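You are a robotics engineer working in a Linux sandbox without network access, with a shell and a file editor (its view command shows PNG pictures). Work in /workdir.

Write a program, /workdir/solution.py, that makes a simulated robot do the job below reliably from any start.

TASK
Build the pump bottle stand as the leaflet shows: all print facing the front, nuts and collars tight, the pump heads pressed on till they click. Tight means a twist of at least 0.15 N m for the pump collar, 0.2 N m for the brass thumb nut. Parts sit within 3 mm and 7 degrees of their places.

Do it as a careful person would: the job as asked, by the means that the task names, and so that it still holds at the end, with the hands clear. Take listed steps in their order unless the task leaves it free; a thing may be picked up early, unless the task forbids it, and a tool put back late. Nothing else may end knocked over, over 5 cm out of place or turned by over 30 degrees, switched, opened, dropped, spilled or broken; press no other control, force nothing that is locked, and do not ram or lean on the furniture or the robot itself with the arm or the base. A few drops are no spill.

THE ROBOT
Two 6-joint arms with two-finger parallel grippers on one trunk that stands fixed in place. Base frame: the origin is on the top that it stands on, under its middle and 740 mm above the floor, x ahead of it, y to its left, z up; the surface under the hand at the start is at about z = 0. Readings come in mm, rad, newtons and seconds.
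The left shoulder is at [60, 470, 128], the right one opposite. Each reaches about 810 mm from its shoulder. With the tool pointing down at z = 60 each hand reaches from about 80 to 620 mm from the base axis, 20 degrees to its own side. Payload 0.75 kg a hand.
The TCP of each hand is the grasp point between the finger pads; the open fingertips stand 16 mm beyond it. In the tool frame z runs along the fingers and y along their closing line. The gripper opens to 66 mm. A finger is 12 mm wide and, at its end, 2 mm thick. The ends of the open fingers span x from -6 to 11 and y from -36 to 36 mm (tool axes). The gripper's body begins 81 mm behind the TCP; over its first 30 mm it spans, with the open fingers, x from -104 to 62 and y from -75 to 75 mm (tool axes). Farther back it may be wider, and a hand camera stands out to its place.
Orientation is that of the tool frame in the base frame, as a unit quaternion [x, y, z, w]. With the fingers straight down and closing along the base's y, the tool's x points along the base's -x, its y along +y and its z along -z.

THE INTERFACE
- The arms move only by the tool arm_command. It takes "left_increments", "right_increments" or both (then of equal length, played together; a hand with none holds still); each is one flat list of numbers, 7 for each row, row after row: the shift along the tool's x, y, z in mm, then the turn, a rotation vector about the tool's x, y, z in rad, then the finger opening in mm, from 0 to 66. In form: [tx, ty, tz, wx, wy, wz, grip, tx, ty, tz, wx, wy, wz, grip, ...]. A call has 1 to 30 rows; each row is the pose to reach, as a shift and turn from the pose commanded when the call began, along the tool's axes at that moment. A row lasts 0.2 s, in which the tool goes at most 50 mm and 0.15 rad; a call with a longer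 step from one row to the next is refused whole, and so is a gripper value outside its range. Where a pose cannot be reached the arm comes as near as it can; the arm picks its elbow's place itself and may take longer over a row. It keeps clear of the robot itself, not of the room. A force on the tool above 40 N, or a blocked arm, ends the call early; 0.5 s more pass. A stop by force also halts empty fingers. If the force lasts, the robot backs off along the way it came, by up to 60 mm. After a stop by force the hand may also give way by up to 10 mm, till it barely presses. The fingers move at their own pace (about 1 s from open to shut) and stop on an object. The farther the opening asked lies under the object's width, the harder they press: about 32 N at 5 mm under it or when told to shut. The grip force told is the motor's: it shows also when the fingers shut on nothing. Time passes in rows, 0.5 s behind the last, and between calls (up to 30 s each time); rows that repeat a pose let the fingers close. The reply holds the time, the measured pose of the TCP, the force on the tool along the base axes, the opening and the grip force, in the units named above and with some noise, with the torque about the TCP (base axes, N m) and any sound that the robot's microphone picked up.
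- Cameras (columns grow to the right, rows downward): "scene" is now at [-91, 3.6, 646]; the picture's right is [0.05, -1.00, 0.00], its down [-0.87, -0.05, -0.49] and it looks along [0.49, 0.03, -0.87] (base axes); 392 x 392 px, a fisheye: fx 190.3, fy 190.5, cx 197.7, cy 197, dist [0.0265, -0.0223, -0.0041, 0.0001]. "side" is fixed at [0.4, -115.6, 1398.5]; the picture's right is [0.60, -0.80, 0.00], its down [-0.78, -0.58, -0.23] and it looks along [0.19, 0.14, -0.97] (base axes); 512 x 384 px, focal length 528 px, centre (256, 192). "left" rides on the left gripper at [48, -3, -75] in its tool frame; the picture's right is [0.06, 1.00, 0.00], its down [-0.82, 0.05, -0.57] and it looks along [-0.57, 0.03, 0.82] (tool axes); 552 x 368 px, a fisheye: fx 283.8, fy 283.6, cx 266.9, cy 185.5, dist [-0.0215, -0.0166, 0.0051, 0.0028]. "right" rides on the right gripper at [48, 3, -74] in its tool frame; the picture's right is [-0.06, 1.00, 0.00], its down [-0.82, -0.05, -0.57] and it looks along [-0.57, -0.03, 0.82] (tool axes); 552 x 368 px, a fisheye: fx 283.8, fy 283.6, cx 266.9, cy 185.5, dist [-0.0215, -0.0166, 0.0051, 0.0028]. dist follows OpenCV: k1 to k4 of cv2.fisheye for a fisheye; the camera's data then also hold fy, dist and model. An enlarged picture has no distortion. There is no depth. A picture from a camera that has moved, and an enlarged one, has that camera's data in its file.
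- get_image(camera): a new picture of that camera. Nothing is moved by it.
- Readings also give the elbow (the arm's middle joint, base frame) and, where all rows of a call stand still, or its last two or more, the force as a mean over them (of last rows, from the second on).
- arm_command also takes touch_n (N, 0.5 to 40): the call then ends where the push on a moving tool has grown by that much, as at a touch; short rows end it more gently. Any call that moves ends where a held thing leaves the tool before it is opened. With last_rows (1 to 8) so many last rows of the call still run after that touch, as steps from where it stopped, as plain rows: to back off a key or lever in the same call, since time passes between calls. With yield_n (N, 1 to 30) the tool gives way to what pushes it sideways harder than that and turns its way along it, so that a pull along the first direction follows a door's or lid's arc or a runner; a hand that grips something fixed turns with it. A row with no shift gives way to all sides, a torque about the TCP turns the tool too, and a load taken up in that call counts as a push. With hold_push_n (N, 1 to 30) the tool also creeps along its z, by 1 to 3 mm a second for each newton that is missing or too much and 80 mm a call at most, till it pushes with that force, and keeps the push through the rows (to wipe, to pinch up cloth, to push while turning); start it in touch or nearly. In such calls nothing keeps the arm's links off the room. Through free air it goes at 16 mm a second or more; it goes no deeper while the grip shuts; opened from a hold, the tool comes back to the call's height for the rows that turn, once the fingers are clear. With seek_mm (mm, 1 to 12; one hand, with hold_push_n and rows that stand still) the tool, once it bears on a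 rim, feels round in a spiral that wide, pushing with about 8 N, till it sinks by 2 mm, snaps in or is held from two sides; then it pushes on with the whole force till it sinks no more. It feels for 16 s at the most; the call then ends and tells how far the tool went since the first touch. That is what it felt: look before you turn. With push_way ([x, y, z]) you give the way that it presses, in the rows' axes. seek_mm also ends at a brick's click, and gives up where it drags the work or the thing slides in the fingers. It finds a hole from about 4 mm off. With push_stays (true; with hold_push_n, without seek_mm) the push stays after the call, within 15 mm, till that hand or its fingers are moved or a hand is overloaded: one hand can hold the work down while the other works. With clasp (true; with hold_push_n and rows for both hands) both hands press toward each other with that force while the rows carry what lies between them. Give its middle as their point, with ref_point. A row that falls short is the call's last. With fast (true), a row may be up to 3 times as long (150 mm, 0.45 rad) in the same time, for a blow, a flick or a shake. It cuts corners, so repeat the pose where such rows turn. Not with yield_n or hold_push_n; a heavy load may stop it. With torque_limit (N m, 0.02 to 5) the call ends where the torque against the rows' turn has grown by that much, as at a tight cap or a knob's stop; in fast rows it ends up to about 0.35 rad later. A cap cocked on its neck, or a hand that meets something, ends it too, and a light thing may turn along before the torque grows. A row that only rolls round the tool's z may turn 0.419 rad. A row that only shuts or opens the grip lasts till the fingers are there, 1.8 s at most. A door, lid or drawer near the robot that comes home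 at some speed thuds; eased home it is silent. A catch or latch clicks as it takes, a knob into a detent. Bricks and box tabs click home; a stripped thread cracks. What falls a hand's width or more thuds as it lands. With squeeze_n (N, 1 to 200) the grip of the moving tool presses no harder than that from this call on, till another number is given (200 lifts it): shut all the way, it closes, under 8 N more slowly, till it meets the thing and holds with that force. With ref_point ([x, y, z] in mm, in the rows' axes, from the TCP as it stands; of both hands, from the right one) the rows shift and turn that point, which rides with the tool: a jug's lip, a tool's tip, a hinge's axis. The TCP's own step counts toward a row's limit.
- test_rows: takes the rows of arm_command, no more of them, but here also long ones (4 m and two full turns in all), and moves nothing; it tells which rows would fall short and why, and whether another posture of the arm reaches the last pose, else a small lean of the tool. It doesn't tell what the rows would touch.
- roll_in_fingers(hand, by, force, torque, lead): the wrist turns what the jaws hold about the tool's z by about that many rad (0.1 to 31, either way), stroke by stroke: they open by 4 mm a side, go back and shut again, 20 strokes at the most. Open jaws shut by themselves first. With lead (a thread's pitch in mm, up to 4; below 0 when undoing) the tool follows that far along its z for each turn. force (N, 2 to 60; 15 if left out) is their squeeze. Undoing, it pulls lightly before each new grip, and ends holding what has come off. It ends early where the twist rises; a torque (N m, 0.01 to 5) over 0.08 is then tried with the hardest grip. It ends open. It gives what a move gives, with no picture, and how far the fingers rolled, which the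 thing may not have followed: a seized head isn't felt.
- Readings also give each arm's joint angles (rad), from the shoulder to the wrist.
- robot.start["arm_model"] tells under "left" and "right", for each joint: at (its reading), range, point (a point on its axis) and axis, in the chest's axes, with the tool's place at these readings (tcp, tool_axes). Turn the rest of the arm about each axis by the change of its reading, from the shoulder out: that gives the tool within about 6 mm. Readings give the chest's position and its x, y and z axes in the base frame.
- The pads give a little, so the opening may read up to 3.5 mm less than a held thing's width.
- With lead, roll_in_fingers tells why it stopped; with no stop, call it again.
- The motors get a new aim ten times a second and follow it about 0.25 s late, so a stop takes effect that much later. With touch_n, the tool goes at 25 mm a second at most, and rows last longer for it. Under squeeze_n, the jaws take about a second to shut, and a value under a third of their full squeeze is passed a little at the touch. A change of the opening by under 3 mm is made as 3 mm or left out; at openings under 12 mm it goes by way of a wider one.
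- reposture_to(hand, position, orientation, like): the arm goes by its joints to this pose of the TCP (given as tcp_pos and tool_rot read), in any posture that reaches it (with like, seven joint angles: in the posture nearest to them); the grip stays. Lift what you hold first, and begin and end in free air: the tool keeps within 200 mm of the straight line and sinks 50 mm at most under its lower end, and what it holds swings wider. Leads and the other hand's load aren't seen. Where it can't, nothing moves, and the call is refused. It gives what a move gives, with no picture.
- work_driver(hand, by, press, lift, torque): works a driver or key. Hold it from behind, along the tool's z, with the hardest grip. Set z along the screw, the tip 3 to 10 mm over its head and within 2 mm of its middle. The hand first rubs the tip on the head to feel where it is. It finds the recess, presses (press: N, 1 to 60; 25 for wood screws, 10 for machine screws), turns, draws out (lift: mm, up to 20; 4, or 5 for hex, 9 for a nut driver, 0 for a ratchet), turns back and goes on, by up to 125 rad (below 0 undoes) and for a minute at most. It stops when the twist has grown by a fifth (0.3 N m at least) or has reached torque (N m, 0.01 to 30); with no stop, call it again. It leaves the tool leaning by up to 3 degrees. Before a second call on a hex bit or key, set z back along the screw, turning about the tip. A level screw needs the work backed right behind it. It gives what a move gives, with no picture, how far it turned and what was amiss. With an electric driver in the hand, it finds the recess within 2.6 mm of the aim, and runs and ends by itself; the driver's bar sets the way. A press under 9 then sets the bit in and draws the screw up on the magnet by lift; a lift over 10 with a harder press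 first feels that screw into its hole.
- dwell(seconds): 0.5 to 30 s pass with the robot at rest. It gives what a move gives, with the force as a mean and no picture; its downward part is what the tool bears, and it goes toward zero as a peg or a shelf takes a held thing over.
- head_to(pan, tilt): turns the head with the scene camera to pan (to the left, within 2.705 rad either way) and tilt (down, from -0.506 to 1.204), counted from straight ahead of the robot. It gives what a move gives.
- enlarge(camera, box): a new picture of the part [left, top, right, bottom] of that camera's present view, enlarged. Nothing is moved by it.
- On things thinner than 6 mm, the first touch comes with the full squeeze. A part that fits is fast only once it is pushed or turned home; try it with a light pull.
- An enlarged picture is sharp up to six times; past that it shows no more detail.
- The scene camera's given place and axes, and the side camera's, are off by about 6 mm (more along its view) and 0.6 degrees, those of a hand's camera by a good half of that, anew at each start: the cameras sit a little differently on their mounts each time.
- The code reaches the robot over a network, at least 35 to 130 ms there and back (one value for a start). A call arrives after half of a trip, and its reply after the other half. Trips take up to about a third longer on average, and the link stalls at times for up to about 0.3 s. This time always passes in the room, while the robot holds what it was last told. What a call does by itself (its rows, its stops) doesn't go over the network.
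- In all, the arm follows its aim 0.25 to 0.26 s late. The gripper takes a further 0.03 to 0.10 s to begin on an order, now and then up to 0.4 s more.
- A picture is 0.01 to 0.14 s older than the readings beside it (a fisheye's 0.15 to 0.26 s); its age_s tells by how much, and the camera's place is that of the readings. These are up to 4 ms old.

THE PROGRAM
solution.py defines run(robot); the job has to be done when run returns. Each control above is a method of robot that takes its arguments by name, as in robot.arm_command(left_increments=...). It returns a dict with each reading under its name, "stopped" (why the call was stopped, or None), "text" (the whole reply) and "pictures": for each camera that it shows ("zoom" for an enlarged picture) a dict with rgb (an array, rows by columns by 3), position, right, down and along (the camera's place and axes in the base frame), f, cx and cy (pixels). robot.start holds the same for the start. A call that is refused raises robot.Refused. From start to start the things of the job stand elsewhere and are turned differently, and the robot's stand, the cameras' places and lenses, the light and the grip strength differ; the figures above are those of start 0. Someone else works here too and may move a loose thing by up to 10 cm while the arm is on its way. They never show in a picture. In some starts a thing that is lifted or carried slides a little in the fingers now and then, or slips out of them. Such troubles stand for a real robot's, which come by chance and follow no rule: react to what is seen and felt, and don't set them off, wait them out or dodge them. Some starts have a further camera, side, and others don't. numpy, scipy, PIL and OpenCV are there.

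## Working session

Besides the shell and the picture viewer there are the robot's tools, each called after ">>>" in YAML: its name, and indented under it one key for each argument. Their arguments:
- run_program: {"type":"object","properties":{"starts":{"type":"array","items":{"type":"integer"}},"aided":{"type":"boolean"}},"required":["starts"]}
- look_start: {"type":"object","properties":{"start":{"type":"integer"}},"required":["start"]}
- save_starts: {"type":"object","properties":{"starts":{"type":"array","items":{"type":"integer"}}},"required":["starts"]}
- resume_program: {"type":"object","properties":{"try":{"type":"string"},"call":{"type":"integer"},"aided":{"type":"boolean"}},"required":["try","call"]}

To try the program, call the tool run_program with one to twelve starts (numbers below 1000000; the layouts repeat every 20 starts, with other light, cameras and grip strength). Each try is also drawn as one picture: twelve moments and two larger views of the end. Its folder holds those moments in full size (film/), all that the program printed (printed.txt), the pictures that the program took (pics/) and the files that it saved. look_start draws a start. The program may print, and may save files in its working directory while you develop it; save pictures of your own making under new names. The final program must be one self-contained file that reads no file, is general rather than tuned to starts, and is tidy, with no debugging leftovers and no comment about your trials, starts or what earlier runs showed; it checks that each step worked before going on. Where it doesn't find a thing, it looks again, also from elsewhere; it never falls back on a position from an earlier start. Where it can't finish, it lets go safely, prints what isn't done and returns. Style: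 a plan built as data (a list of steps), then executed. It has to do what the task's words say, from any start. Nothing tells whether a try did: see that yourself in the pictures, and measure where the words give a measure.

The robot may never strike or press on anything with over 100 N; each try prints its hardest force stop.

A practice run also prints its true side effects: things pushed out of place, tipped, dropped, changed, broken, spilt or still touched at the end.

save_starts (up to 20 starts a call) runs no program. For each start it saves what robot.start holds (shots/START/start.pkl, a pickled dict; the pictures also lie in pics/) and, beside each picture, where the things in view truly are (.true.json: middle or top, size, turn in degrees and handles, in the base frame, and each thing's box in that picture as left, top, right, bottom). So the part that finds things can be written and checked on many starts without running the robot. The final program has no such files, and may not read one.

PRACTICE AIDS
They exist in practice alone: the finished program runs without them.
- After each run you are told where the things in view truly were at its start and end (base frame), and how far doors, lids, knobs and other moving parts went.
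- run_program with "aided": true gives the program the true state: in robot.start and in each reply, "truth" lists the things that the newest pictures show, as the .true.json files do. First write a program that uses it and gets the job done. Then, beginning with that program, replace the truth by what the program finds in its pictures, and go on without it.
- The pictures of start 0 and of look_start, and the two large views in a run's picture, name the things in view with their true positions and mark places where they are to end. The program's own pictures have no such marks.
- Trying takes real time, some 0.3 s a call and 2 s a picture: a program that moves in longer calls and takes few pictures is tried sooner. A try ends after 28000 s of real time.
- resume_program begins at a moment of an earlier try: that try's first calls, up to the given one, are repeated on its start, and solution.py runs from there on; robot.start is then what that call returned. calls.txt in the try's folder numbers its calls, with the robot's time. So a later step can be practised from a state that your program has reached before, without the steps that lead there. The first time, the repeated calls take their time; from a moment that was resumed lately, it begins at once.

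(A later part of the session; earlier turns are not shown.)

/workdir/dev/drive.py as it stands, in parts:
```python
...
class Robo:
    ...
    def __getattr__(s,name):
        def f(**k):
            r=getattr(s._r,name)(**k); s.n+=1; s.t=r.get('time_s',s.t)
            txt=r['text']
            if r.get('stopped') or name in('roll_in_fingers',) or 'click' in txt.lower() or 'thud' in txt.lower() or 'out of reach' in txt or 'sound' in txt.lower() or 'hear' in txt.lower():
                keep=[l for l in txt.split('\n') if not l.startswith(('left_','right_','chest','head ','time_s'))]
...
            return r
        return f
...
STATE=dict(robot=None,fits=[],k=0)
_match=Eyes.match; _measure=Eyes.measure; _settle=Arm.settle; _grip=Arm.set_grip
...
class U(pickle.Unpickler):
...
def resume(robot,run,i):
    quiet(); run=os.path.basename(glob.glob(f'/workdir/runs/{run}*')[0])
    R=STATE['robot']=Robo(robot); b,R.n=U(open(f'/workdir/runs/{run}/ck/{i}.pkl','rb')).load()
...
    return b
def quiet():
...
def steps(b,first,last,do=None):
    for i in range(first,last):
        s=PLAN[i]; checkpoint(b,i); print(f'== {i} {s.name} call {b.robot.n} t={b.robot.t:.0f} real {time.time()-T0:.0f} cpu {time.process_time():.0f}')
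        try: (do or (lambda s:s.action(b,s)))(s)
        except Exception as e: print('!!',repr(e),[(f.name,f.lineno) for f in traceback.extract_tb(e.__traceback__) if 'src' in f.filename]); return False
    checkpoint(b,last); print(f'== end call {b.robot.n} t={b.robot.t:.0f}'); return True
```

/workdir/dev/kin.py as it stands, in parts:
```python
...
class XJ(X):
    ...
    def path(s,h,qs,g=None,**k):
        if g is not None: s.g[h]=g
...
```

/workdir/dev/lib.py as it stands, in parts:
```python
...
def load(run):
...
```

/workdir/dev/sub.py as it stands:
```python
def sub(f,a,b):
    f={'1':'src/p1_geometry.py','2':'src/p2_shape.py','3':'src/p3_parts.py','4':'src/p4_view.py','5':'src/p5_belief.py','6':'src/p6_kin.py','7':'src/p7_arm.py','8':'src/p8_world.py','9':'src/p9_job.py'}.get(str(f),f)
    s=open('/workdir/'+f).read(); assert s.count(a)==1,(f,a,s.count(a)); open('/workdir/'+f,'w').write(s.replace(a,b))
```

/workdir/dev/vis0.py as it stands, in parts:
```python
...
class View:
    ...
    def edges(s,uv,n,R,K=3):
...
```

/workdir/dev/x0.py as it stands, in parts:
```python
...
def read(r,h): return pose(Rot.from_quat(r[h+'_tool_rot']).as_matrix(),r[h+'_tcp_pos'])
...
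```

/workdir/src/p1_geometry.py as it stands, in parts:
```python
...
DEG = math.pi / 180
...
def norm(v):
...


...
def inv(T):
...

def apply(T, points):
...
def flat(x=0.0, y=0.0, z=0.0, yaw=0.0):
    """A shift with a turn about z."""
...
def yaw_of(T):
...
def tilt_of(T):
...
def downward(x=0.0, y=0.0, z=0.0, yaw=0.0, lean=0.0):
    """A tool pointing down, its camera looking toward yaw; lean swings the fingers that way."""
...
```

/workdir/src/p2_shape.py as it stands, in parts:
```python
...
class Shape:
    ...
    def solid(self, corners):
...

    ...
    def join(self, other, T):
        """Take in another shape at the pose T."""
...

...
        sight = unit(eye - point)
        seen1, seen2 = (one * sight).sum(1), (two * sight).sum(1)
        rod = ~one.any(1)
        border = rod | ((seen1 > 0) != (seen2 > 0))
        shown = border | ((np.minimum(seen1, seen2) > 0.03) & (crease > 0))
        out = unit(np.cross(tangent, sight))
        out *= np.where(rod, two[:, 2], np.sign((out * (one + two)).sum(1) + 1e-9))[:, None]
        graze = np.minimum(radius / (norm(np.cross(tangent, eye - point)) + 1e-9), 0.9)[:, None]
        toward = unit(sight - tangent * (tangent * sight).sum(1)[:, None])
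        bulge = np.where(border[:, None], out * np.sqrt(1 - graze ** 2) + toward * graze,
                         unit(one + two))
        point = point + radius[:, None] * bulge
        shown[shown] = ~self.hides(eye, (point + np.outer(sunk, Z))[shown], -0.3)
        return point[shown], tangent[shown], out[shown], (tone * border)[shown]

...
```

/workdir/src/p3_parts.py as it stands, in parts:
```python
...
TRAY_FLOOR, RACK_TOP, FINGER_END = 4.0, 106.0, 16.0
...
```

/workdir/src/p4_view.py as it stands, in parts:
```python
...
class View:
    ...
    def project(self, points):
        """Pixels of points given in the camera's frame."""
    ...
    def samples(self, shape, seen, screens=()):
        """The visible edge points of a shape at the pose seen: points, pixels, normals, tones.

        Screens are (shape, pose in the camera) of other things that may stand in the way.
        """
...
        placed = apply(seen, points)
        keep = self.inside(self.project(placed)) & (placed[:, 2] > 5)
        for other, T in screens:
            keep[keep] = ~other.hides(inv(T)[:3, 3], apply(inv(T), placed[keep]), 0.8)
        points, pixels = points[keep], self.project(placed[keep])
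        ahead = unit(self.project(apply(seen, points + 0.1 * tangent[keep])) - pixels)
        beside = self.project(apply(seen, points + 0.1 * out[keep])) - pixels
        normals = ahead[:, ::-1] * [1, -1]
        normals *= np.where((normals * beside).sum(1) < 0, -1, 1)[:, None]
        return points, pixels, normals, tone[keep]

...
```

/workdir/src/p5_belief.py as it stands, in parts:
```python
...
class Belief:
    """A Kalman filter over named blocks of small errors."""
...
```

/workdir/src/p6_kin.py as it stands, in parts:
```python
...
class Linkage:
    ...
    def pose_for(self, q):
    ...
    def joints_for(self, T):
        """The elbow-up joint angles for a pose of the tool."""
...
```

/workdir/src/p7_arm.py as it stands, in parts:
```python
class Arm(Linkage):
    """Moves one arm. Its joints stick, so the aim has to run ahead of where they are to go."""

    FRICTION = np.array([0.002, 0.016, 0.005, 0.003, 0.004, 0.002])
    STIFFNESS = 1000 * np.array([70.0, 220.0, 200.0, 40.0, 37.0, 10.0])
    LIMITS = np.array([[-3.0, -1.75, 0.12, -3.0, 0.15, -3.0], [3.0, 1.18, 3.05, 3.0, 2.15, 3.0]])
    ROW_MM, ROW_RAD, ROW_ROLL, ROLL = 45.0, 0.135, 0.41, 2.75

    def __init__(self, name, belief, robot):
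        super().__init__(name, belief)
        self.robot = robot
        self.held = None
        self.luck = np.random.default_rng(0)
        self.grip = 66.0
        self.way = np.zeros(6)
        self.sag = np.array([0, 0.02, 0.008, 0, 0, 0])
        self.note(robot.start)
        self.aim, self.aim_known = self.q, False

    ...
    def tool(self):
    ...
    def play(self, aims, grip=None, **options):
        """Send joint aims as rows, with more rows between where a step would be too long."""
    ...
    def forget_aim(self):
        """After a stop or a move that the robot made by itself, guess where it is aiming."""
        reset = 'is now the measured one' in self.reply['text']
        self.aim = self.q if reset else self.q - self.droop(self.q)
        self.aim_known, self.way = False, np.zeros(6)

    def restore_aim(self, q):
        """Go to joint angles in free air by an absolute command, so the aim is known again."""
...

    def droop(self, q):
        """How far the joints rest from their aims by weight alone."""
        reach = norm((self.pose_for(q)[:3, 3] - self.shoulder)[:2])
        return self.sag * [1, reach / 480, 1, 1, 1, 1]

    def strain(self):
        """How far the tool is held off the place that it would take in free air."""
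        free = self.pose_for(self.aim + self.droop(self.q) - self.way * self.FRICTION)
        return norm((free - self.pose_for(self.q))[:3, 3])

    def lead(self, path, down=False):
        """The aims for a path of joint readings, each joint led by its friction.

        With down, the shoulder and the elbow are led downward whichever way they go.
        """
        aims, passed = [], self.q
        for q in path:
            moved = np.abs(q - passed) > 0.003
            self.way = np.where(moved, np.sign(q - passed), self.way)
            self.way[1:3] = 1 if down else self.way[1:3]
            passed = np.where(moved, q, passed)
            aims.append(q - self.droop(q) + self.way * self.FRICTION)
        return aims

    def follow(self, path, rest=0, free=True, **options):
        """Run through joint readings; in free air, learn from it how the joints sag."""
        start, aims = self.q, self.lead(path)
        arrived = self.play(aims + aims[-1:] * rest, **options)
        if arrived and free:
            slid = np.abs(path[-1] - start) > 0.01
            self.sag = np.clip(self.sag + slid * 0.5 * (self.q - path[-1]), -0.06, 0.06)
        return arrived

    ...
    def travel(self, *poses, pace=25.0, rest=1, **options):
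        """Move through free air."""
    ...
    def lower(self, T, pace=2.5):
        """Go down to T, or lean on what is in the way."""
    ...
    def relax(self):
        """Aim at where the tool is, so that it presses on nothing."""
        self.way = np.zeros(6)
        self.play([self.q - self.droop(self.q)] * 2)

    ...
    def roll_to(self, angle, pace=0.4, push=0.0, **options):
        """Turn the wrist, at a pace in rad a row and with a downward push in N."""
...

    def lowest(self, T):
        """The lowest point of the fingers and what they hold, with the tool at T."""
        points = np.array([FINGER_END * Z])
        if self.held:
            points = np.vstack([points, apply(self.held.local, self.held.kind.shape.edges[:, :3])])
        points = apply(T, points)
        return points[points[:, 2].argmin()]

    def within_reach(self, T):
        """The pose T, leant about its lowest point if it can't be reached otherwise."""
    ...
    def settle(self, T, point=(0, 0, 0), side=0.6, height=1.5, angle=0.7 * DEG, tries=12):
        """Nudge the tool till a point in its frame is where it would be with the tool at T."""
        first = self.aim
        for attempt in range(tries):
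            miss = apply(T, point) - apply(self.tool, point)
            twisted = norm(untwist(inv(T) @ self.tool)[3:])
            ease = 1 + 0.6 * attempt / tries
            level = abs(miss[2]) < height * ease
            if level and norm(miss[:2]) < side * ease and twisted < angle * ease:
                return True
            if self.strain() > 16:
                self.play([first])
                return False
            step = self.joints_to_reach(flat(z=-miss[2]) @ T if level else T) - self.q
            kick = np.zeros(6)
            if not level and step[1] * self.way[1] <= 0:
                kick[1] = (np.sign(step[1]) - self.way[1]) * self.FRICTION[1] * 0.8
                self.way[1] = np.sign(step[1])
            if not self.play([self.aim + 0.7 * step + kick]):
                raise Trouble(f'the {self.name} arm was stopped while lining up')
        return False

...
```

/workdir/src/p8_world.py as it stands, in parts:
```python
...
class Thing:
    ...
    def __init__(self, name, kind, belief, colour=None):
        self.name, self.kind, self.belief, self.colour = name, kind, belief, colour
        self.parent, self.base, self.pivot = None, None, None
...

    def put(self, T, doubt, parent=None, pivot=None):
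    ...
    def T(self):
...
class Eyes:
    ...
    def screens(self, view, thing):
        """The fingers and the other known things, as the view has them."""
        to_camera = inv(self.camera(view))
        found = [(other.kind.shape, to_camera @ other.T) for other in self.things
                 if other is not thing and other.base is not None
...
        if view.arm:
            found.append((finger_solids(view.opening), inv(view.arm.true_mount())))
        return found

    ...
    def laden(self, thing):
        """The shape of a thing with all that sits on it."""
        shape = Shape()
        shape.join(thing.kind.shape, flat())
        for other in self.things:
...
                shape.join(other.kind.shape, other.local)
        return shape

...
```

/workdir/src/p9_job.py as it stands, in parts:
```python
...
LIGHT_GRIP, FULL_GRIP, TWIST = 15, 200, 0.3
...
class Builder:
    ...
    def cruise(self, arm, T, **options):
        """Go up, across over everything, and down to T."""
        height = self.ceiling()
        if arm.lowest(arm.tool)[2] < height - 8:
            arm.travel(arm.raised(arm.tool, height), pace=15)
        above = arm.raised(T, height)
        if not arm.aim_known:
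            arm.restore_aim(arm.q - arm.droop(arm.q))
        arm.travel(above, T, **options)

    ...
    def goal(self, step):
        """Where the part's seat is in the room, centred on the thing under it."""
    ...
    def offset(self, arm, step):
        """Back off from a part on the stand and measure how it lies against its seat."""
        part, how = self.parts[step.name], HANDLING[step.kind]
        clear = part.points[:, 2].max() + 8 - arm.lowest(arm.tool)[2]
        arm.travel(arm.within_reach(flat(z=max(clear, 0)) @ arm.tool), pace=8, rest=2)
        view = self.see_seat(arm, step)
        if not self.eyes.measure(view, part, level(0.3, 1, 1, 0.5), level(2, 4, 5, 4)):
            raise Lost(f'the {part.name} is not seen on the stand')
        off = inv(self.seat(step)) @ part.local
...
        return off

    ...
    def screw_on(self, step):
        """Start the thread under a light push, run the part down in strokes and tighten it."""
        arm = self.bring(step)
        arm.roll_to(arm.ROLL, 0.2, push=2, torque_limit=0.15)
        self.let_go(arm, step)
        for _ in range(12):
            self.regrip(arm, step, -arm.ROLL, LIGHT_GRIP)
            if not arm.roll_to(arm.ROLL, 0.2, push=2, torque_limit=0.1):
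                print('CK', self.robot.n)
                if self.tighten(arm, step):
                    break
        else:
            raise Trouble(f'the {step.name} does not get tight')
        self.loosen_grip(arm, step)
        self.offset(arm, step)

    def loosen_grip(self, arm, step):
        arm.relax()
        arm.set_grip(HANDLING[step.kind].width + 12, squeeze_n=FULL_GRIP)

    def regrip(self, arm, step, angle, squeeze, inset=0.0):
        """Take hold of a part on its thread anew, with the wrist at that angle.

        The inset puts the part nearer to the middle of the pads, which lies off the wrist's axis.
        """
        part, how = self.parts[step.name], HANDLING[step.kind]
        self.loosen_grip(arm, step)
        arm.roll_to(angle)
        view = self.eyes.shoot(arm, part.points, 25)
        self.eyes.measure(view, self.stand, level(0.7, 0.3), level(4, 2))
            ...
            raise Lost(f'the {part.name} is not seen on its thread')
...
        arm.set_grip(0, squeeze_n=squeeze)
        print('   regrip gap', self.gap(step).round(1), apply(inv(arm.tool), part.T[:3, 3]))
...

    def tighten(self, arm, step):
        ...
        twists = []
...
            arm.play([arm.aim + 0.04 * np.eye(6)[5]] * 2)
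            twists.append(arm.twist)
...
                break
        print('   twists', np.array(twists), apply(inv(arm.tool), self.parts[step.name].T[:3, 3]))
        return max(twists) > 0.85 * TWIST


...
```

```bash
cd /workdir; PYTHONPATH=dev python3 - <<'E'
from sub import sub
sub(2,"        self.solids.append(ConvexHull(corners).equations)","        self.solids.append(np.unique(ConvexHull(corners).equations.round(5) + 0.0, axis=0))")
sub(2,'''    def outline(self, eye):
        """The edge points that face the eye: place, tangent, outward direction and tone."""
        point, tangent, one, two = (self.edges[:, i:i + 3] for i in (0, 3, 6, 9))
        radius, crease, tone, sunk = self.edges[:, 12:].T
''','''    def outline(self, eye, which):
        """Of these edge points, those that face the eye: place, tangent, outward way and tone."""
        point, tangent, one, two = (self.edges[which, i:i + 3] for i in (0, 3, 6, 9))
        radius, crease, tone, sunk = self.edges[which, 12:].T
''')
sub(4,'''        points, tangent, out, tone = shape.outline(inv(seen)[:3, 3])
''','''        pixels = self.project(apply(seen, shape.edges[:, :3]))
        near = np.all(np.abs(pixels / self.size - 0.5) < 0.7, axis=1)
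        points, tangent, out, tone = shape.outline(inv(seen)[:3, 3], near)
''')
sub(8,"        self.printed = None\n","        self.printed, self.seated = None, False\n")
sub(8,"""                 if thing not in (other, other.parent) and other.base is not None]""","""                 if other is not thing and other.base is not None
                 and not (other.seated and other.parent is thing)]""")
sub(8,"            if other.parent is thing:\n","            if other.seated and other.parent is thing:\n")
s=open('/workdir/src/p7_arm.py').read()
a=s.index('    def centre(self'); b=s.index('    def lowest(self')
open('/workdir/src/p7_arm.py','w').write(s[:a]+s[b:])
sub(9,'''        middle = np.r_[part.T[:2, 3], self.goal(step)[2, 3] + FINGER_END + 3]
        arm.centre(middle - inset * arm.tool[:3, 0])
''','''        T = downward(*part.T[:2, 3], self.goal(step)[2, 3] + FINGER_END + 3, yaw_of(arm.tool) + math.pi)
        arm.settle(T @ flat(-inset), 8 * Z, side=0.9, height=2, angle=1.2 * DEG)
''')
sub(9,"push=3, torque_limit=0.07)","push=2, torque_limit=0.1)")
sub(9,"        print('   seated', off[:3, 3], tilt_of(off) / DEG, yaw_of(off) / DEG)\n","        print('   seated', off[:3, 3], round(tilt_of(off) / DEG, 1), round(yaw_of(off) / DEG, 1))\n        part.seated = True\n")
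sub(9,'''        while len(twists) < 16 and max(twists, default=0) < TWIST:
            arm.play([arm.aim + 0.04 * np.eye(6)[5]] * 2)
            twists.append(arm.twist)
''','''        while len(twists) < 18 and max(twists, default=0) < TWIST:
            arm.play([arm.aim + 0.04 * np.eye(6)[5]] * 2)
            twists.append(arm.twist)
            if len(twists) == 9 and max(twists) < 0.4 * TWIST:
                break
''')
sub('dev/drive.py',"b,R.n=U(open(f'/workdir/runs/{run}/ck/{i}.pkl','rb')).load(); return b","b,R.n=U(open(f'/workdir/runs/{run}/ck/{i}.pkl','rb')).load()\n    for t in b.things:\n        if not hasattr(t,'seated'): t.seated=t.parent is b.stand\n    return b")
sub('dev/drive.py',"print(f'== {i} {s.name} call {b.robot.n} t={b.robot.t:.0f}')","print(f'== {i} {s.name} call {b.robot.n} t={b.robot.t:.0f} real {time.time()-T0:.0f} cpu {time.process_time():.0f}')")
sub('dev/drive.py',"STATE=dict(","T0=time.time()\nSTATE=dict(")
sub('dev/drive.py',"""if r.get('stopped') or name in('roll_in_fingers',) or any(x in k for x in('seek_mm','hold_push_n','torque_limit')) or""","""if r.get('stopped') or name in('roll_in_fingers',) or 'click' in txt.lower() or 'thud' in txt.lower() or""")
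sub('dev/drive.py',"""print(f'   [{s.n}] {name} stopped={r.get("stopped")}:',' | '.join(keep)[:400])""","""print(f'   [{s.n}] !',' | '.join(l for l in keep if 'joints allow' not in l)[:300])""")
E
cat > solution.py <<'E'
import sys; sys.path.insert(0,'/workdir/dev')
from drive import *
def run(robot):
    b=resume(robot,'026_start108',8)
    steps(b,8,10)
E
```

```text
(no output)
```

>>> resume_program:
  try: "026_start108"
  call: 261

```text
start 108: the program ran to its end; ended at 727 s after 104 calls; force stops 0; side effects: none; picture: runs/042_start108/film.png
truly, at the start (base frame, mm): bottle stand middle [331.0, 15.0, 62.0], turned -143.0 degrees; shampoo bottle middle [388.0, 331.0, 65.0], turned 111.0 degrees; shampoo sign middle [231.0, 257.0, 17.0], turned -89.0 degrees; pump body middle [440.0, -200.0, 72.0], turned -90.0 degrees; conditioner bottle middle [417.0, 225.0, 65.0], turned -33.0 degrees; conditioner sign middle [230.0, 397.0, 17.0], turned -89.0 degrees; pump body middle [440.0, -270.0, 72.0], turned -90.0 degrees; body wash bottle middle [405.0, 413.0, 65.0], turned -89.0 degrees; body wash sign middle [231.0, 327.0, 17.0], turned -89.0 degrees; pump body middle [440.0, -340.0, 72.0], turned -90.0 degrees; locking bar middle [306.0, 328.0, 18.0], turned -89.0 degrees; pump collar middle [305.0, -200.0, 13.0], turned -90.0 degrees; pump head middle [364.0, -200.0, 17.0], turned -90.0 degrees; pump collar middle [305.0, -270.0, 13.0], turned -90.0 degrees; pump head middle [364.0, -270.0, 17.0], turned -90.0 degrees; pump collar middle [305.0, -340.0, 13.0], turned -90.0 degrees
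truly, at the end (base frame, mm): bottle stand middle [237.0, 5.0, 62.0], turned 160.0 degrees; shampoo bottle middle [295.0, -15.0, 69.0], turned 160.0 degrees; shampoo sign middle [308.0, 20.0, 21.0], turned 160.0 degrees; pump body middle [440.0, -200.0, 72.0], turned -90.0 degrees; conditioner bottle middle [237.0, 5.0, 69.0], turned 160.0 degrees; conditioner sign middle [249.0, 41.0, 21.0], turned 160.0 degrees; pump body middle [440.0, -270.0, 72.0], turned -90.0 degrees; body wash bottle middle [178.0, 26.0, 69.0], turned 160.0 degrees; body wash sign middle [191.0, 62.0, 21.0], turned 161.0 degrees; pump body middle [440.0, -340.0, 72.0], turned -90.0 degrees; locking bar middle [237.0, 5.0, 111.0], turned -19.0 degrees; pump collar middle [305.0, -200.0, 13.0], turned -90.0 degrees; pump head middle [364.0, -200.0, 17.0], turned -90.0 degrees; pump collar middle [305.0, -270.0, 13.0], turned -90.0 degrees; pump head middle [364.0, -270.0, 17.0], turned -90.0 degrees; pump collar middle [305.0, -340.0, 13.0], turned -90.0 degrees
```

```bash
cd /workdir; cat runs/042*/log.txt | grep -v "grip [0-9]\|see .*nut" | cut -c1-125
```

```text
== 8 left thumb nut call 261 t=0 real 419 cpu 1
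   [268] settle True 1 calls miss [1.3 1.5 3.4] -> [-0.6  0.9  3. ] 0.3deg strain 1.9
   [270] settle True 2 calls miss [-2.7 -0.8  0.7] -> [-0.8 -0.1 -0.9] 0.5deg strain 2.3
   [279] see stand: ok 0.94 s2.5 d=[0.4 1.6 0.1] [-0.  -0.2  0.1]
   [282] see stand: ok 0.93 s3.3 d=[-0.2  0.9  0.2] [ 0.2 -0.2  0.4]
   [282] settle True 1 calls miss [ 2.3 -1.3  1.7] -> [ 0.7 -0.3  1.4] 0.2deg strain 2.2
   wriggled 4 [0.24 0.27 5.16] [ -7.  -10.9   0.6]
   [291] see stand: ok 0.85/0.88 s5.7 d=[-0.1  4.   1.3] [ 0.1 -0.1  1.5]
   [291] settle True 5 calls miss [-0.6  1.8 -5.3] -> [1.  0.2 1.6] 0.4deg strain 0.4
   regrip gap 3.7 [ 1.74  0.25 13.4 ]
   [298] ! stopped in row 28 (right hand): the torque grew by the amount asked; the commanded pose is now the measured one
CK 298
   [302] see stand: ok 0.87/0.88 s2.9 d=[ 0.1  3.  -0. ] [ 0.3 -0.2  0.1]
   [302] settle True 6 calls miss [-1.2  5.9 -3.2] -> [-0.2 -0.5 -0.2] 0.4deg strain 13.0
   regrip gap 4.3 [ 2.88 -0.22 13.81]
   twists [-0.01  0.05  0.05  0.02  0.06  0.04  0.05  0.08  0.06] [ 3.06  0.14 13.81]
   [322] see stand: ok 0.88 s4.4 d=[ 0.1 -1.5  1. ] [-0.1 -0.1 -1.5]
   [322] settle True 5 calls miss [-2.  -4.7 -3. ] -> [-0.4  0.4 -0.4] 0.1deg strain 8.8
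   regrip gap 3.1 [-0.11  0.3  16.54]
   [333] see stand: ok 0.83/0.86 s3.7 d=[ 0.2  2.  -0.3] [-0.  -0.   0.8]
   [333] settle False 5 calls miss [-1.4 -1.2 -4.9] -> [-0.3 -0.9 -5.7] 0.8deg strain 2.9
   regrip gap 2.3 [-1.27  0.34 23.31]
   [344] see stand: ok 0.87/0.89 s3.4 d=[-0.1  1.9 -0.2] [-0.  -0.   0.7]
   [344] settle False 3 calls miss [ -0.4  -1.2 -12.1] -> [ -0.1  -0.8 -10.8] 1.6deg strain 4.1
   regrip gap 1.7 [-1.49  0.09 28.28]
   [353] see stand: ok 0.83/0.85 s1.4 d=[-0.1 -2.7 -0.2] [ 0.   0.  -1.9]
   [353] settle False 3 calls miss [ -1.2  -2.  -18.9] -> [ -0.7  -1.8 -16.1] 2.1deg strain 5.0
   regrip gap 0.8 [-2.92  0.38 35.17]
   [362] see stand: ok 0.88/0.90 s5.0 d=[-0.4  2.8 -0.2] [-0.  -0.   1.1]
   [362] settle False 2 calls miss [ -0.6  -2.  -23.4] -> [ -0.   -1.1 -21.1] 2.7deg strain 5.2
   regrip gap 0.3 [-2.47  1.92 41.5 ]
!! Lost('the grip on the left thumb nut failed') [('screw_on', 384), ('regrip', 415)]
```

```bash
cd /workdir; cat > solution.py <<'E'
import sys; sys.path.insert(0,'/workdir/dev')
from drive import *
def run(robot):
    quiet(); R=STATE['robot']=Robo(robot); a=Arm('right',Belief(),R); e=np.eye(6)
    for T in (downward(350,-30,200,70*DEG),downward(140,48,200,70*DEG),downward(260,-300,170,0)):
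        a.restore_aim(a.joints_for(T)-[0,.02,.008,0,0,0]); print('pose',a.q,'reach',norm((T[:3,3]-a.shoulder)[:2]))
        for j,d in ((1,.012),(2,.008),(4,.008)):
            out=[]
            for s in [1]*4+[-1]*8+[1]*4:
                a.play([a.aim+s*d*e[j]]); out.append((a.aim-a.q)[j])
            print(j,(np.array(out)*1000).round().astype(int))
        out=[(a.aim-a.q)]
        for k in range(3): a.roll_to(2.5*(-1)**k,0.2); out.append(a.aim-a.q)
        print('rolls',(np.array(out)*1000).round().astype(int).T.tolist())
        a.roll_to(0)
E
```

```text
(no output)
```

>>> run_program:
  starts: [108,103]

```text
start 108: the program ran to its end; ended at 169 s after 159 calls; force stops 0; side effects: none; picture: runs/043_start108/film.png
truly, at the start (base frame, mm): bottle stand middle [331.0, 15.0, 62.0], turned -143.0 degrees; shampoo bottle middle [388.0, 331.0, 65.0], turned 111.0 degrees; shampoo sign middle [231.0, 257.0, 17.0], turned -89.0 degrees; pump body middle [440.0, -200.0, 72.0], turned -90.0 degrees; conditioner bottle middle [417.0, 225.0, 65.0], turned -33.0 degrees; conditioner sign middle [230.0, 397.0, 17.0], turned -89.0 degrees; pump body middle [440.0, -270.0, 72.0], turned -90.0 degrees; body wash bottle middle [405.0, 413.0, 65.0], turned -89.0 degrees; body wash sign middle [231.0, 327.0, 17.0], turned -89.0 degrees; pump body middle [440.0, -340.0, 72.0], turned -90.0 degrees; locking bar middle [306.0, 328.0, 18.0], turned -89.0 degrees; pump collar middle [305.0, -200.0, 13.0], turned -90.0 degrees; pump head middle [364.0, -200.0, 17.0], turned -90.0 degrees; pump collar middle [305.0, -270.0, 13.0], turned -90.0 degrees; pump head middle [364.0, -270.0, 17.0], turned -90.0 degrees; pump collar middle [305.0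, -340.0, 13.0], turned -90.0 degrees
truly, at the end (base frame, mm): bottle stand middle [331.0, 15.0, 62.0], turned -143.0 degrees; shampoo bottle middle [388.0, 331.0, 65.0], turned 111.0 degrees; shampoo sign middle [231.0, 257.0, 17.0], turned -89.0 degrees; pump body middle [440.0, -200.0, 72.0], turned -90.0 degrees; conditioner bottle middle [417.0, 225.0, 65.0], turned -33.0 degrees; conditioner sign middle [230.0, 397.0, 17.0], turned -89.0 degrees; pump body middle [440.0, -270.0, 72.0], turned -90.0 degrees; body wash bottle middle [405.0, 413.0, 65.0], turned -89.0 degrees; body wash sign middle [231.0, 327.0, 17.0], turned -89.0 degrees; pump body middle [440.0, -340.0, 72.0], turned -90.0 degrees; locking bar middle [306.0, 328.0, 18.0], turned -89.0 degrees; pump collar middle [305.0, -200.0, 13.0], turned -90.0 degrees; pump head middle [364.0, -200.0, 17.0], turned -90.0 degrees; pump collar middle [305.0, -270.0, 13.0], turned -90.0 degrees; pump head middle [364.0, -270.0, 17.0], turned -90.0 degrees; pump collar middle [305.0, -340.0, 13.0], turned -90.0 degrees

start 103: the program crashed; ended at 0 s after 1 calls; force stops 0; side effects: none; picture: runs/043_start103/film.png
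truly, at the start (base frame, mm): bottle stand middle [258.0, 15.0, 62.0], turned -86.0 degrees; shampoo bottle middle [383.0, 330.0, 65.0], turned -91.0 degrees; shampoo sign middle [207.0, 263.0, 17.0], turned -91.0 degrees; pump body middle [390.0, -200.0, 72.0], turned -90.0 degrees; conditioner bottle middle [382.0, 246.0, 65.0], turned -91.0 degrees; conditioner sign middle [209.0, 403.0, 17.0], turned -91.0 degrees; pump body middle [390.0, -270.0, 72.0], turned -90.0 degrees; body wash bottle middle [385.0, 414.0, 65.0], turned -91.0 degrees; body wash sign middle [208.0, 333.0, 17.0], turned -91.0 degrees; pump body middle [390.0, -340.0, 72.0], turned -90.0 degrees; locking bar middle [283.0, 332.0, 18.0], turned -91.0 degrees; pump collar middle [255.0, -200.0, 13.0], turned -90.0 degrees; pump head middle [314.0, -200.0, 17.0], turned -90.0 degrees; pump collar middle [255.0, -270.0, 13.0], turned -90.0 degrees; pump head middle [314.0, -270.0, 17.0], turned -90.0 degrees; pump collar middle [255.0, -340.0, 13.0], turned -90.0 degrees
truly, at the end (base frame, mm): bottle stand middle [258.0, 15.0, 62.0], turned -86.0 degrees; shampoo bottle middle [383.0, 330.0, 65.0], turned -91.0 degrees; shampoo sign middle [207.0, 263.0, 17.0], turned -91.0 degrees; pump body middle [390.0, -200.0, 72.0], turned -90.0 degrees; conditioner bottle middle [382.0, 246.0, 65.0], turned -91.0 degrees; conditioner sign middle [209.0, 403.0, 17.0], turned -91.0 degrees; pump body middle [390.0, -270.0, 72.0], turned -90.0 degrees; body wash bottle middle [385.0, 414.0, 65.0], turned -91.0 degrees; body wash sign middle [208.0, 333.0, 17.0], turned -91.0 degrees; pump body middle [390.0, -340.0, 72.0], turned -90.0 degrees; locking bar middle [283.0, 332.0, 18.0], turned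 -91.0 degrees; pump collar middle [255.0, -200.0, 13.0], turned -90.0 degrees; pump head middle [314.0, -200.0, 17.0], turned -90.0 degrees; pump collar middle [255.0, -270.0, 13.0], turned -90.0 degrees; pump head middle [314.0, -270.0, 17.0], turned -90.0 degrees; pump collar middle [255.0, -340.0, 13.0], turned -90.0 degrees
Traceback (most recent call last):
  File "solution.py", line 6, in run
    a.restore_aim(a.joints_for(T)-[0,.02,.008,0,0,0]); print('pose',a.q,'reach',norm((T[:3,3]-a.shoulder)[:2]))
    ~~~~~~~~~~~~~^^^^^^^^^^^^^^^^^^^^^^^^^^^^^^^^^^^^
  File "/workdir/src/p7_arm.py", line 80, in restore_aim
    self.note(self.robot.reposture_to(
              ~~~~~~~~~~~~~~~~~~~~~~~^
  File "/workdir/dev/drive.py", line 9, in f
    r=getattr(s._r,name)(**k); s.n+=1; s.t=r.get('time_s',s.t)
Refused: it found no way there; nothing moved
```

```bash
cd /workdir; cat runs/043*/log.txt runs/044*/log.txt | cut -c1-200
```

```text
pose [ 0.99  0.68  0.61 -0.    1.84 -0.23] reach 526.9724850502159
1 [ -2 -15  -3  -2 -20 -32 -46 -45 -41 -45 -44 -31 -18  -8  -1   7]
2 [-17 -19  -4  -5 -15   4  11 -12  -5 -21   2  -9 -18  -7  -7 -14]
4 [ 16  10  15  -4   0  -3 -11  -8 -13 -14 -20 -16   3  -5   6   6]
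rolls [[1, 1, 1, 0], [-22, -22, -21, -24], [-6, -4, -12, -8], [2, -2, -3, 0], [6, 0, 5, 4], [-2, 10, -7, 2]]
pose [1.41 0.68 0.65 0.   1.82 0.19] reach 524.141202349138
1 [-16  -7  -9  -9 -20 -32 -43 -44 -52 -54 -48 -51 -34 -18 -18  -9]
2 [-10  -7   2   4 -11 -16  -1 -10  12  -1   2 -10  -6 -10  -1  -7]
4 [ 5  8  4  5 -9 -5 -6 -3 -6 -2  3 -9  5  6  9 12]
rolls [[1, 0, 0, 0], [-19, -21, -22, -20], [-16, -7, -2, -11], [-1, -2, -1, 1], [12, 1, -3, 5], [1, 9, -7, 5]]
pose [ 0.71 -0.3   2.07  0.    1.36  0.7 ] reach 262.48809496813374
1 [ -9   1  -1   0 -13 -24 -25 -24 -25 -25 -25 -26 -13  -4  -1   0]
2 [ -4   2  -1   2  -7 -12 -13 -10 -12 -12 -12 -13  -4   4   4   2]
4 [  8   6   5   4  -4  -9  -6  -8  -9 -12  -5  -7   0   7   5   2]
rolls [[0, -1, 1, -2], [-7, -7, -8, -7], [0, -2, -1, -1], [1, 1, 1, 3], [2, -1, -2, -1], [2, 2, -4, 6]]cat: 'runs/044*/log.txt': No such file or directory
```

```bash
cd /workdir; cat > solution.py <<'E'
import sys; sys.path.insert(0,'/workdir/dev')
from drive import *
def run(robot):
    quiet(); R=STATE['robot']=Robo(robot); a=Arm('right',Belief(),R); e=np.eye(6)
    def band(t):
        out=[]
        for s in [-1]*6+[1]*8+[-1]*2:
            a.play([a.aim+s*.012*e[1]]); out.append(apply(a.pose_for(a.aim),[0,0,0])[2]-a.pose_for(a.q)[2,3])
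        print(t,np.round(out).astype(int))
    T=downward(420,-90,90,0); a.restore_aim(a.joints_for(T)); band('fresh')
    a.play([a.aim-.05*e[1]]*2); print('lag before',a.aim-a.q)
    print(a.roll_to(a.aim[5]-2,0.4,torque_limit=0.02)); band('after torque stop')
    a.restore_aim(a.joints_for(T)); band('restored')
    print(a.play([a.joints_for(downward(420,-90,-10,0))],grip=0,touch_n=12)); print(a.reply['text'][-300:]); q=a.q
    a.play([a.joints_for(T)]); band('after touch')
    a.restore_aim(a.joints_for(T)); band('restored')
E
```

```text
(no output)
```

>>> run_program:
  starts: [108]

```text
start 108: the program ran to its end; ended at 75 s after 87 calls; force stops 0; side effects: none; picture: runs/044_start108/film.png
truly, at the start (base frame, mm): bottle stand middle [331.0, 15.0, 62.0], turned -143.0 degrees; shampoo bottle middle [388.0, 331.0, 65.0], turned 111.0 degrees; shampoo sign middle [231.0, 257.0, 17.0], turned -89.0 degrees; pump body middle [440.0, -200.0, 72.0], turned -90.0 degrees; conditioner bottle middle [417.0, 225.0, 65.0], turned -33.0 degrees; conditioner sign middle [230.0, 397.0, 17.0], turned -89.0 degrees; pump body middle [440.0, -270.0, 72.0], turned -90.0 degrees; body wash bottle middle [405.0, 413.0, 65.0], turned -89.0 degrees; body wash sign middle [231.0, 327.0, 17.0], turned -89.0 degrees; pump body middle [440.0, -340.0, 72.0], turned -90.0 degrees; locking bar middle [306.0, 328.0, 18.0], turned -89.0 degrees; pump collar middle [305.0, -200.0, 13.0], turned -90.0 degrees; pump head middle [364.0, -200.0, 17.0], turned -90.0 degrees; pump collar middle [305.0, -270.0, 13.0], turned -90.0 degrees; pump head middle [364.0, -270.0, 17.0], turned -90.0 degrees; pump collar middle [305.0, -340.0, 13.0], turned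 -90.0 degrees
truly, at the end (base frame, mm): bottle stand middle [331.0, 15.0, 62.0], turned -143.0 degrees; shampoo bottle middle [388.0, 331.0, 65.0], turned 111.0 degrees; shampoo sign middle [231.0, 257.0, 17.0], turned -89.0 degrees; pump body middle [440.0, -200.0, 72.0], turned -90.0 degrees; conditioner bottle middle [417.0, 225.0, 65.0], turned -33.0 degrees; conditioner sign middle [230.0, 397.0, 17.0], turned -89.0 degrees; pump body middle [440.0, -270.0, 72.0], turned -90.0 degrees; body wash bottle middle [405.0, 413.0, 65.0], turned -89.0 degrees; body wash sign middle [231.0, 327.0, 17.0], turned -89.0 degrees; pump body middle [440.0, -340.0, 72.0], turned -90.0 degrees; locking bar middle [306.0, 328.0, 18.0], turned -89.0 degrees; pump collar middle [305.0, -200.0, 13.0], turned -90.0 degrees; pump head middle [364.0, -200.0, 17.0], turned -90.0 degrees; pump collar middle [305.0, -270.0, 13.0], turned -90.0 degrees; pump head middle [364.0, -270.0, 17.0], turned -90.0 degrees; pump collar middle [305.0, -340.0, 13.0], turned -90.0 degrees
```

```bash
cd /workdir; cat runs/044*/log.txt | cut -c1-250
```

```text
fresh [11 18 23 26 27 29 22 16 10  4  3  4  3  4 12 18]
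lag before [-0.   -0.05 -0.    0.   -0.01 -0.  ]
True
after torque stop [26 26 27 27 28 26 19 13  8  5  5  3  7  4 11 17]
restored [13 19 25 28 26 26 20 13  7  2  4  3  4  4 11 17]
   [53] ! stopped in row 3 (right hand): the force on the tool changed by as much as was asked; the commanded pose now lies on the row's line, as far along as the tool got
False
, -3.84]
chest position: [-0.0, -0.0, 127.8]
chest axes: [[1.0, 0.0, 0.0], [0.0, 1.0, 0.0], [0.0, 0.0, 1.0]]
head pan, tilt: [0.25, 1.201]
stopped in row 3 (right hand): the force on the tool changed by as much as was asked; the commanded pose now lies on the row's line, as far along as the tool got
after touch [30 30 31 29 28 30 22 16  9  9  5  4  4  6 14 20]
restored [26 25 26 26 25 24 18 11  5  6  5  5  5  7 13 19]
```

```bash
cd /workdir; PYTHONPATH=dev python3 - <<'E'
from sub import sub
sub(7,"    FRICTION = np.array([0.002, 0.016, 0.005, 0.003, 0.004, 0.002])\n","")
sub(7,"        self.sag = np.array([0, 0.02, 0.008, 0, 0, 0])\n","        self.sag = np.array([0, 0.022, 0.006, 0, 0, 0])\n        self.friction = np.array([0.002, 0.019, 0.006, 0.003, 0.005, 0.003])\n")
sub(7,'''        reset = 'is now the measured one' in self.reply['text']
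        self.aim = self.q if reset else self.q - self.droop(self.q)
''','''        self.aim = self.q - self.lag(self.q)
''')
sub(7,'''    def droop(self, q):
        """How far the joints rest from their aims by weight alone."""
        reach = norm((self.pose_for(q)[:3, 3] - self.shoulder)[:2])
        return self.sag * [1, reach / 480, 1, 1, 1, 1]
''','''    def load(self, q):
        """The factors by which each joint's sag and friction grow with the arm's reach."""
        reach = norm((self.pose_for(q)[:3, 3] - self.shoulder)[:2])
        return np.array([1, 0.1 + 0.9 * reach / 480, 1, 1, 1, 1])

    def lag(self, q, way=0.0):
        """How far the joints rest from their aims, by weight and after sliding that way."""
        return (self.sag - way * self.friction) * self.load(q)
''')
sub(7,"self.aim + self.droop(self.q) - self.way * self.FRICTION)","self.aim + self.lag(self.q, self.way))")
sub(7,"aims.append(q - self.droop(q) + self.way * self.FRICTION)","aims.append(q - self.lag(q, self.way))")
sub(7,'''        """Run through joint readings; in free air, learn from it how the joints sag."""''','''        """Run through joint readings; in free air, learn from it how the joints lag."""''')
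sub(7,'''        if arrived and free:
            slid = np.abs(path[-1] - start) > 0.01
            self.sag = np.clip(self.sag + slid * 0.5 * (self.q - path[-1]), -0.06, 0.06)
''','''        if arrived and free and self.aim_known:
            slid = np.abs(path[-1] - start) > 0.03
            change = 0.06 * slid * np.clip(self.q - path[-1], -0.01, 0.01)
            self.sag, self.friction = self.sag + change, self.friction - change * self.way
''')
sub(7,"self.play([self.q - self.droop(self.q)] * 2)","self.play([self.q - self.lag(self.q)] * 2)")
sub(7,"kick[1] = (np.sign(step[1]) - self.way[1]) * self.FRICTION[1] * 0.8\n                self.way[1] = np.sign(step[1])","before, self.way[1] = self.lag(self.q, self.way), np.sign(step[1])\n                kick = 0.8 * (before - self.lag(self.q, self.way))")
sub(9,"arm.restore_aim(arm.q - arm.droop(arm.q))","arm.restore_aim(arm.q - arm.lag(arm.q))")
sub(9,'''        self.loosen_grip(arm, step)
        arm.roll_to(angle)
        view''','''        self.loosen_grip(arm, step)
        lifted = not arm.aim_known
        if lifted:
            arm.travel(arm.within_reach(flat(z=how.top + 12) @ arm.tool), pace=10)
            arm.restore_aim(arm.q - arm.lag(arm.q))
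        arm.roll_to(angle)
        view''')
sub(9,'''        arm.settle(T @ flat(-inset), 8 * Z''','''        if lifted:
            arm.travel(T @ flat(-inset), pace=8)
        arm.settle(T @ flat(-inset), 8 * Z''')
sub('dev/drive.py',"    for t in b.things:\n","    for a in b.arms.values():\n        if not hasattr(a,'friction'): print(a.sag); a.sag=np.array([0,.022,.006,0,0,0]); a.friction=np.array([.002,.019,.006,.003,.005,.003])\n    for t in b.things:\n")
sub('dev/drive.py',"print(f'== end call {b.robot.n} t={b.robot.t:.0f}')","print(f'== end call {b.robot.n} t={b.robot.t:.0f} real {time.time()-T0:.0f}',[((a.sag*1000).round(),(a.friction*1000).round()) for a in b.arms.values()])")
E
grep -n "droop\|FRICTION" src/*.py
cat > solution.py <<'E'
import sys; sys.path.insert(0,'/workdir/dev')
from drive import *
def run(robot):
    b=resume(robot,'026_start108',8)
    steps(b,8,10)
E
```

```text
(no output)
```

>>> resume_program:
  try: "026_start108"
  call: 261

```text
start 108: the program ran to its end; ended at 978 s after 251 calls; force stops 0; side effects: none; picture: runs/045_start108/film.png
truly, at the start (base frame, mm): bottle stand middle [331.0, 15.0, 62.0], turned -143.0 degrees; shampoo bottle middle [388.0, 331.0, 65.0], turned 111.0 degrees; shampoo sign middle [231.0, 257.0, 17.0], turned -89.0 degrees; pump body middle [440.0, -200.0, 72.0], turned -90.0 degrees; conditioner bottle middle [417.0, 225.0, 65.0], turned -33.0 degrees; conditioner sign middle [230.0, 397.0, 17.0], turned -89.0 degrees; pump body middle [440.0, -270.0, 72.0], turned -90.0 degrees; body wash bottle middle [405.0, 413.0, 65.0], turned -89.0 degrees; body wash sign middle [231.0, 327.0, 17.0], turned -89.0 degrees; pump body middle [440.0, -340.0, 72.0], turned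 -90.0 degrees; locking bar middle [306.0, 328.0, 18.0], turned -89.0 degrees; pump collar middle [305.0, -200.0, 13.0], turned -90.0 degrees; pump head middle [364.0, -200.0, 17.0], turned -90.0 degrees; pump collar middle [305.0, -270.0, 13.0], turned -90.0 degrees; pump head middle [364.0, -270.0, 17.0], turned -90.0 degrees; pump collar middle [305.0, -340.0, 13.0], turned -90.0 degrees
truly, at the end (base frame, mm): bottle stand middle [231.0, 0.0, 62.0], turned 161.0 degrees; shampoo bottle middle [290.0, -20.0, 69.0], turned 161.0 degrees; shampoo sign middle [302.0, 16.0, 21.0], turned 161.0 degrees; pump body middle [440.0, -200.0, 72.0], turned -90.0 degrees; conditioner bottle middle [231.0, 0.0, 69.0], turned 161.0 degrees; conditioner sign middle [243.0, 37.0, 21.0], turned 161.0 degrees; pump body middle [440.0, -270.0, 72.0], turned -90.0 degrees; body wash bottle middle [173.0, 20.0, 69.0], turned 161.0 degrees; body wash sign middle [185.0, 57.0, 21.0], turned 161.0 degrees; pump body middle [440.0, -340.0, 72.0], turned -90.0 degrees; locking bar middle [231.0, 1.0, 110.0], turned -19.0 degrees; pump collar middle [305.0, -200.0, 13.0], turned -90.0 degrees; pump head middle [364.0, -200.0, 17.0], turned -90.0 degrees; pump collar middle [305.0, -270.0, 13.0], turned -90.0 degrees; pump head middle [364.0, -270.0, 17.0], turned -90.0 degrees; pump collar middle [305.0, -340.0, 13.0], turned -90.0 degrees
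```

```bash
cd /workdir; cat runs/045*/log.txt | grep -v "grip [0-9][0-9]* ->\|see .*nut" | cut -c1-125
```

```text
[-0.    0.02  0.    0.    0.   -0.  ]
[ 0.    0.02  0.01 -0.   -0.    0.  ]
== 8 left thumb nut call 261 t=0 real 0 cpu 0
   [268] settle True 0 calls miss [-0.2  0.8 -0.1] -> [-0.2  0.8 -0.1] 0.4deg strain 0.9
   [269] settle True 0 calls miss [-0.7 -0.  -0.2] -> [-0.7 -0.  -0.2] 0.4deg strain 0.7
   [276] see stand: ok 0.90 s2.9 d=[0.  2.5 0.3] [ 0.4 -0.2  0.2]
   [279] see stand: ok 0.92 s2.1 d=[0.1 0.1 0.2] [-0.  -0.2  0.3]
   [279] settle True 0 calls miss [ 0.6  0.2 -0. ] -> [ 0.6  0.2 -0. ] 0.1deg strain 1.8
   wriggled 4 [ 0.12 -0.88  5.02] [ -9.2 -12.3   0.4]
   [287] see stand: ok 0.84/0.82 s4.8 d=[0.3 3.5 0.1] [-0.1 -0.1  1.1]
   [287] settle True 3 calls miss [-0.7  0.9 -5.7] -> [-0.7  0.   1. ] 0.2deg strain 3.2
   regrip gap 4.5 [ 0.1   0.15 13.58]
   [296] see stand: ok 0.82/0.82 s2.5 d=[-0.7  1.4  0.4] [-0.1  0.   0. ]
   [296] settle True 1 calls miss [-0.6  0.6  0.7] -> [-0.1 -0.1  1.1] 0.9deg strain 1.4
   regrip gap 3.4 [ 0.53 -0.25 13.2 ]
   [303] see stand: ok 0.81/0.81 s3.1 d=[0.8 1.8 0.1] [-0.1  0.1  0.3]
   [303] settle True 3 calls miss [-1.4  0.3  3.3] -> [-0.5 -0.2  1.3] 0.1deg strain 2.9
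   regrip gap 2.3 [-0.29  0.09 16.49]
   [312] see stand: ok 0.81/0.81 s2.7 d=[-0.4  1.1  0.1] [-0.   0.1 -0.4]
   [312] settle True 1 calls miss [-1.2 -0.4  0.8] -> [-0.  -0.6  0.3] 0.9deg strain 1.2
   regrip gap 1.3 [-0.79  0.21 17.19]
   [319] see stand: ok 0.83/0.83 s1.7 d=[-0.2  0.3  0. ] [-0.1  0.1 -0.1]
   [319] settle True 0 calls miss [-0.8 -0.4  0.3] -> [-0.8 -0.4  0.3] 0.3deg strain 1.5
   regrip gap 0.4 [-0.9   0.12 18.27]
   [325] see stand: ok 0.79/0.80 s2.0 d=[-0.  -0.7 -0.1] [ 0.   0.1 -0.3]
   [325] settle True 4 calls miss [-1.  -0.   1.5] -> [-0.1  0.1  0.2] 0.3deg strain 2.4
   regrip gap -0.6 [ 0.4   0.05 20.9 ]
   [335] see stand: ok 0.82/0.82 s3.5 d=[-0.3  1.   0.1] [-0.1  0.1 -0.8]
   [335] settle True 4 calls miss [-1.1  0.7 -1.3] -> [-0.2 -1.  -0.3] 0.5deg strain 6.0
   regrip gap -1.8 [-1.3  -0.52 20.58]
   [341] ! stopped in row 14 (right hand): the torque grew by the amount asked; the commanded pose is now the measured one
CK 341
   [347] see stand: ok 0.94 s3.5 d=[-0.5 -1.1 -1. ] [ 0.1  0.3 -0.9]
   [348] settle True 8 calls miss [0.  1.8 1.3] -> [ 0.3 -0.9 -1.3] 0.2deg strain 3.1
   regrip gap -0.9 [ 3.44  0.29 21.35]
   twists [0.15 0.23 0.27 0.32] [ 2.15  0.16 21.46]
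   [365] see stand: ok 0.89 s3.5 d=[-0.2 -1.   0.1] [ 0.   0.2 -0.6]
   seated [-0.5   0.06 -1.42] 0.2 0.0
== 9 right thumb nut call 365 t=740 real 270 cpu 11
   [371] settle True 1 calls miss [ 1.2 -0.1 -0.5] -> [ 0.2 -0.4 -0.2] 0.1deg strain 1.2
   [373] settle True 0 calls miss [-0.7 -0.8 -1.1] -> [-0.7 -0.8 -1.1] 0.3deg strain 1.3
   [380] see stand: ok 0.81/0.75 s3.3 d=[-0.1  1.3 -0.3] [ 0.3  0.1 -0.8]
   [383] see stand: ok 0.76/0.71 s4.9 d=[-0.8  1.3  1.8] [ 0.1  0.2 -0.7]
   [383] settle True 5 calls miss [ 0.9 -0.5  0.1] -> [ 0.8  0.2 -0.5] 0.1deg strain 3.9
   wriggled 4 [-0.61 -0.47  3.66] [1.1 0.  7.9]
   [396] see stand: ok 0.79/0.81 s4.0 d=[-0.2 -3.6  0.6] [-0.4 -0.   1.1]
   [396] settle True 3 calls miss [-1.2  0.7 -7.3] -> [ 0.2 -0.4 -0.4] 0.2deg strain 3.3
   regrip gap 4.3 [-0.13 -0.3  15.11]
   [405] see stand: ok 0.85/0.82 s4.5 d=[-0.2  0.3  0.3] [-0.   0.2  1.2]
   [405] settle True 0 calls miss [-0.8 -0.2  0.8] -> [-0.8 -0.2  0.8] 0.4deg strain 0.4
   regrip gap 3.7 [-0.41  0.44 15.32]
   [411] see stand: ok 0.83/0.82 s1.3 d=[ 0.1 -0.4  0.2] [-0.1  0.   0.2]
   [411] settle True 4 calls miss [-0.3 -0.9  0.8] -> [ 0.8 -0.1 -0.9] 0.6deg strain 2.0
   regrip gap 2.8 [ 2.14  0.38 18.05]
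   [421] see stand: ok 0.80/0.85 s4.1 d=[ 2.3  0.1 -0. ] [-0.1 -0.1  0.8]
   [421] settle True 2 calls miss [-1.2  1.9 -2.5] -> [-0.7  0.2  1. ] 0.5deg strain 3.7
   regrip gap 1.9 [-0.39 -0.22 15.86]
   [429] see stand: ok 0.82/0.82 s2.1 d=[-0.6 -0.6 -0.3] [0.  0.1 0.3]
   [429] settle True 1 calls miss [-0.8 -0.2  2.5] -> [-0.4 -0.5  2.1] 0.7deg strain 1.3
   regrip gap 0.8 [-0.66  0.12 16.78]
   [436] see stand: ok 0.88 s3.3 d=[ 0.5  1.9 -0.4] [0.2 0.1 0.2]
   [436] settle True 3 calls miss [-0.9 -0.5  1.3] -> [0.1 0.2 2.1] 0.4deg strain 0.9
   regrip gap 0.5 [ 0.29 -0.14 17.22]
   [445] see stand: ok 0.86/0.86 s3.9 d=[0.6 1.  0.2] [0.1 0.1 1. ]
   [445] settle True 0 calls miss [-0.8  0.1  0.7] -> [-0.8  0.1  0.7] 0.3deg strain 0.5
   regrip gap -0.1 [-1.26 -0.36 18.5 ]
   [447] ! stopped in row 16 (right hand): the torque grew by the amount asked; the commanded pose is now the measured one
CK 447
   [453] see stand: ok 0.84/0.91 s1.9 d=[-0.2  1.3 -1. ] [ 0.3 -0.1 -1.2]
   [454] settle True 0 calls miss [-0.5 -0.5  1.8] -> [-0.5 -0.5  1.8] 0.2deg strain 1.9
   regrip gap 0.2 [ 3.27  0.06 16.73]
   twists [0.1  0.08 0.1  0.11 0.12 0.13 0.08 0.13 0.15 0.14 0.17 0.17 0.12 0.15 0.16 0.16 0.15 0.16] [ 3.56  0.35 16.46]
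   [477] see stand: ok 0.96 s4.0 d=[ 0.3 -1.2  0.8] [ 0.1 -0.   1.3]
   [477] settle True 2 calls miss [-0.2 -4.8  3.4] -> [ 0.3 -0.6  1.6] 0.4deg strain 3.1
   regrip gap -1.2 [ 0.01 -0.28 18.72]
   [481] ! stopped in row 3 (right hand): the torque grew by the amount asked; the commanded pose is now the measured one
CK 481
   [487] see stand: ok 0.50/0.91 s3.7 d=[ 0.7  9.8 -1.4] [ 0.2 -0.1 -4.9]
   [488] settle True 1 calls miss [-0.7 -0.6  1.9] -> [-0.7 -0.6  1.9] 0.2deg strain 2.5
   regrip gap -0.0 [ 3.74  0.01 17.03]
   twists [0.24 0.22 0.21 0.19 0.2  0.21 0.22 0.21 0.2  0.26 0.21 0.21 0.21 0.2  0.19 0.23 0.21 0.2 ] [ 3.62  0.07 16.89]
   [512] see stand: ok 0.71/0.80 s2.4 d=[ 0.2 -3.1  1.6] [-0.   0.1  2. ]
   seated [-0.06  0.31 -1.39] 0.5 0.0
== end call 512 t=978 real 743 [(array([ 0., 22.,  6.,  0., -0.,  0.]), array([ 2., 19.,  6.,  3.,  5.,  3.])), (array([ 0., 
```

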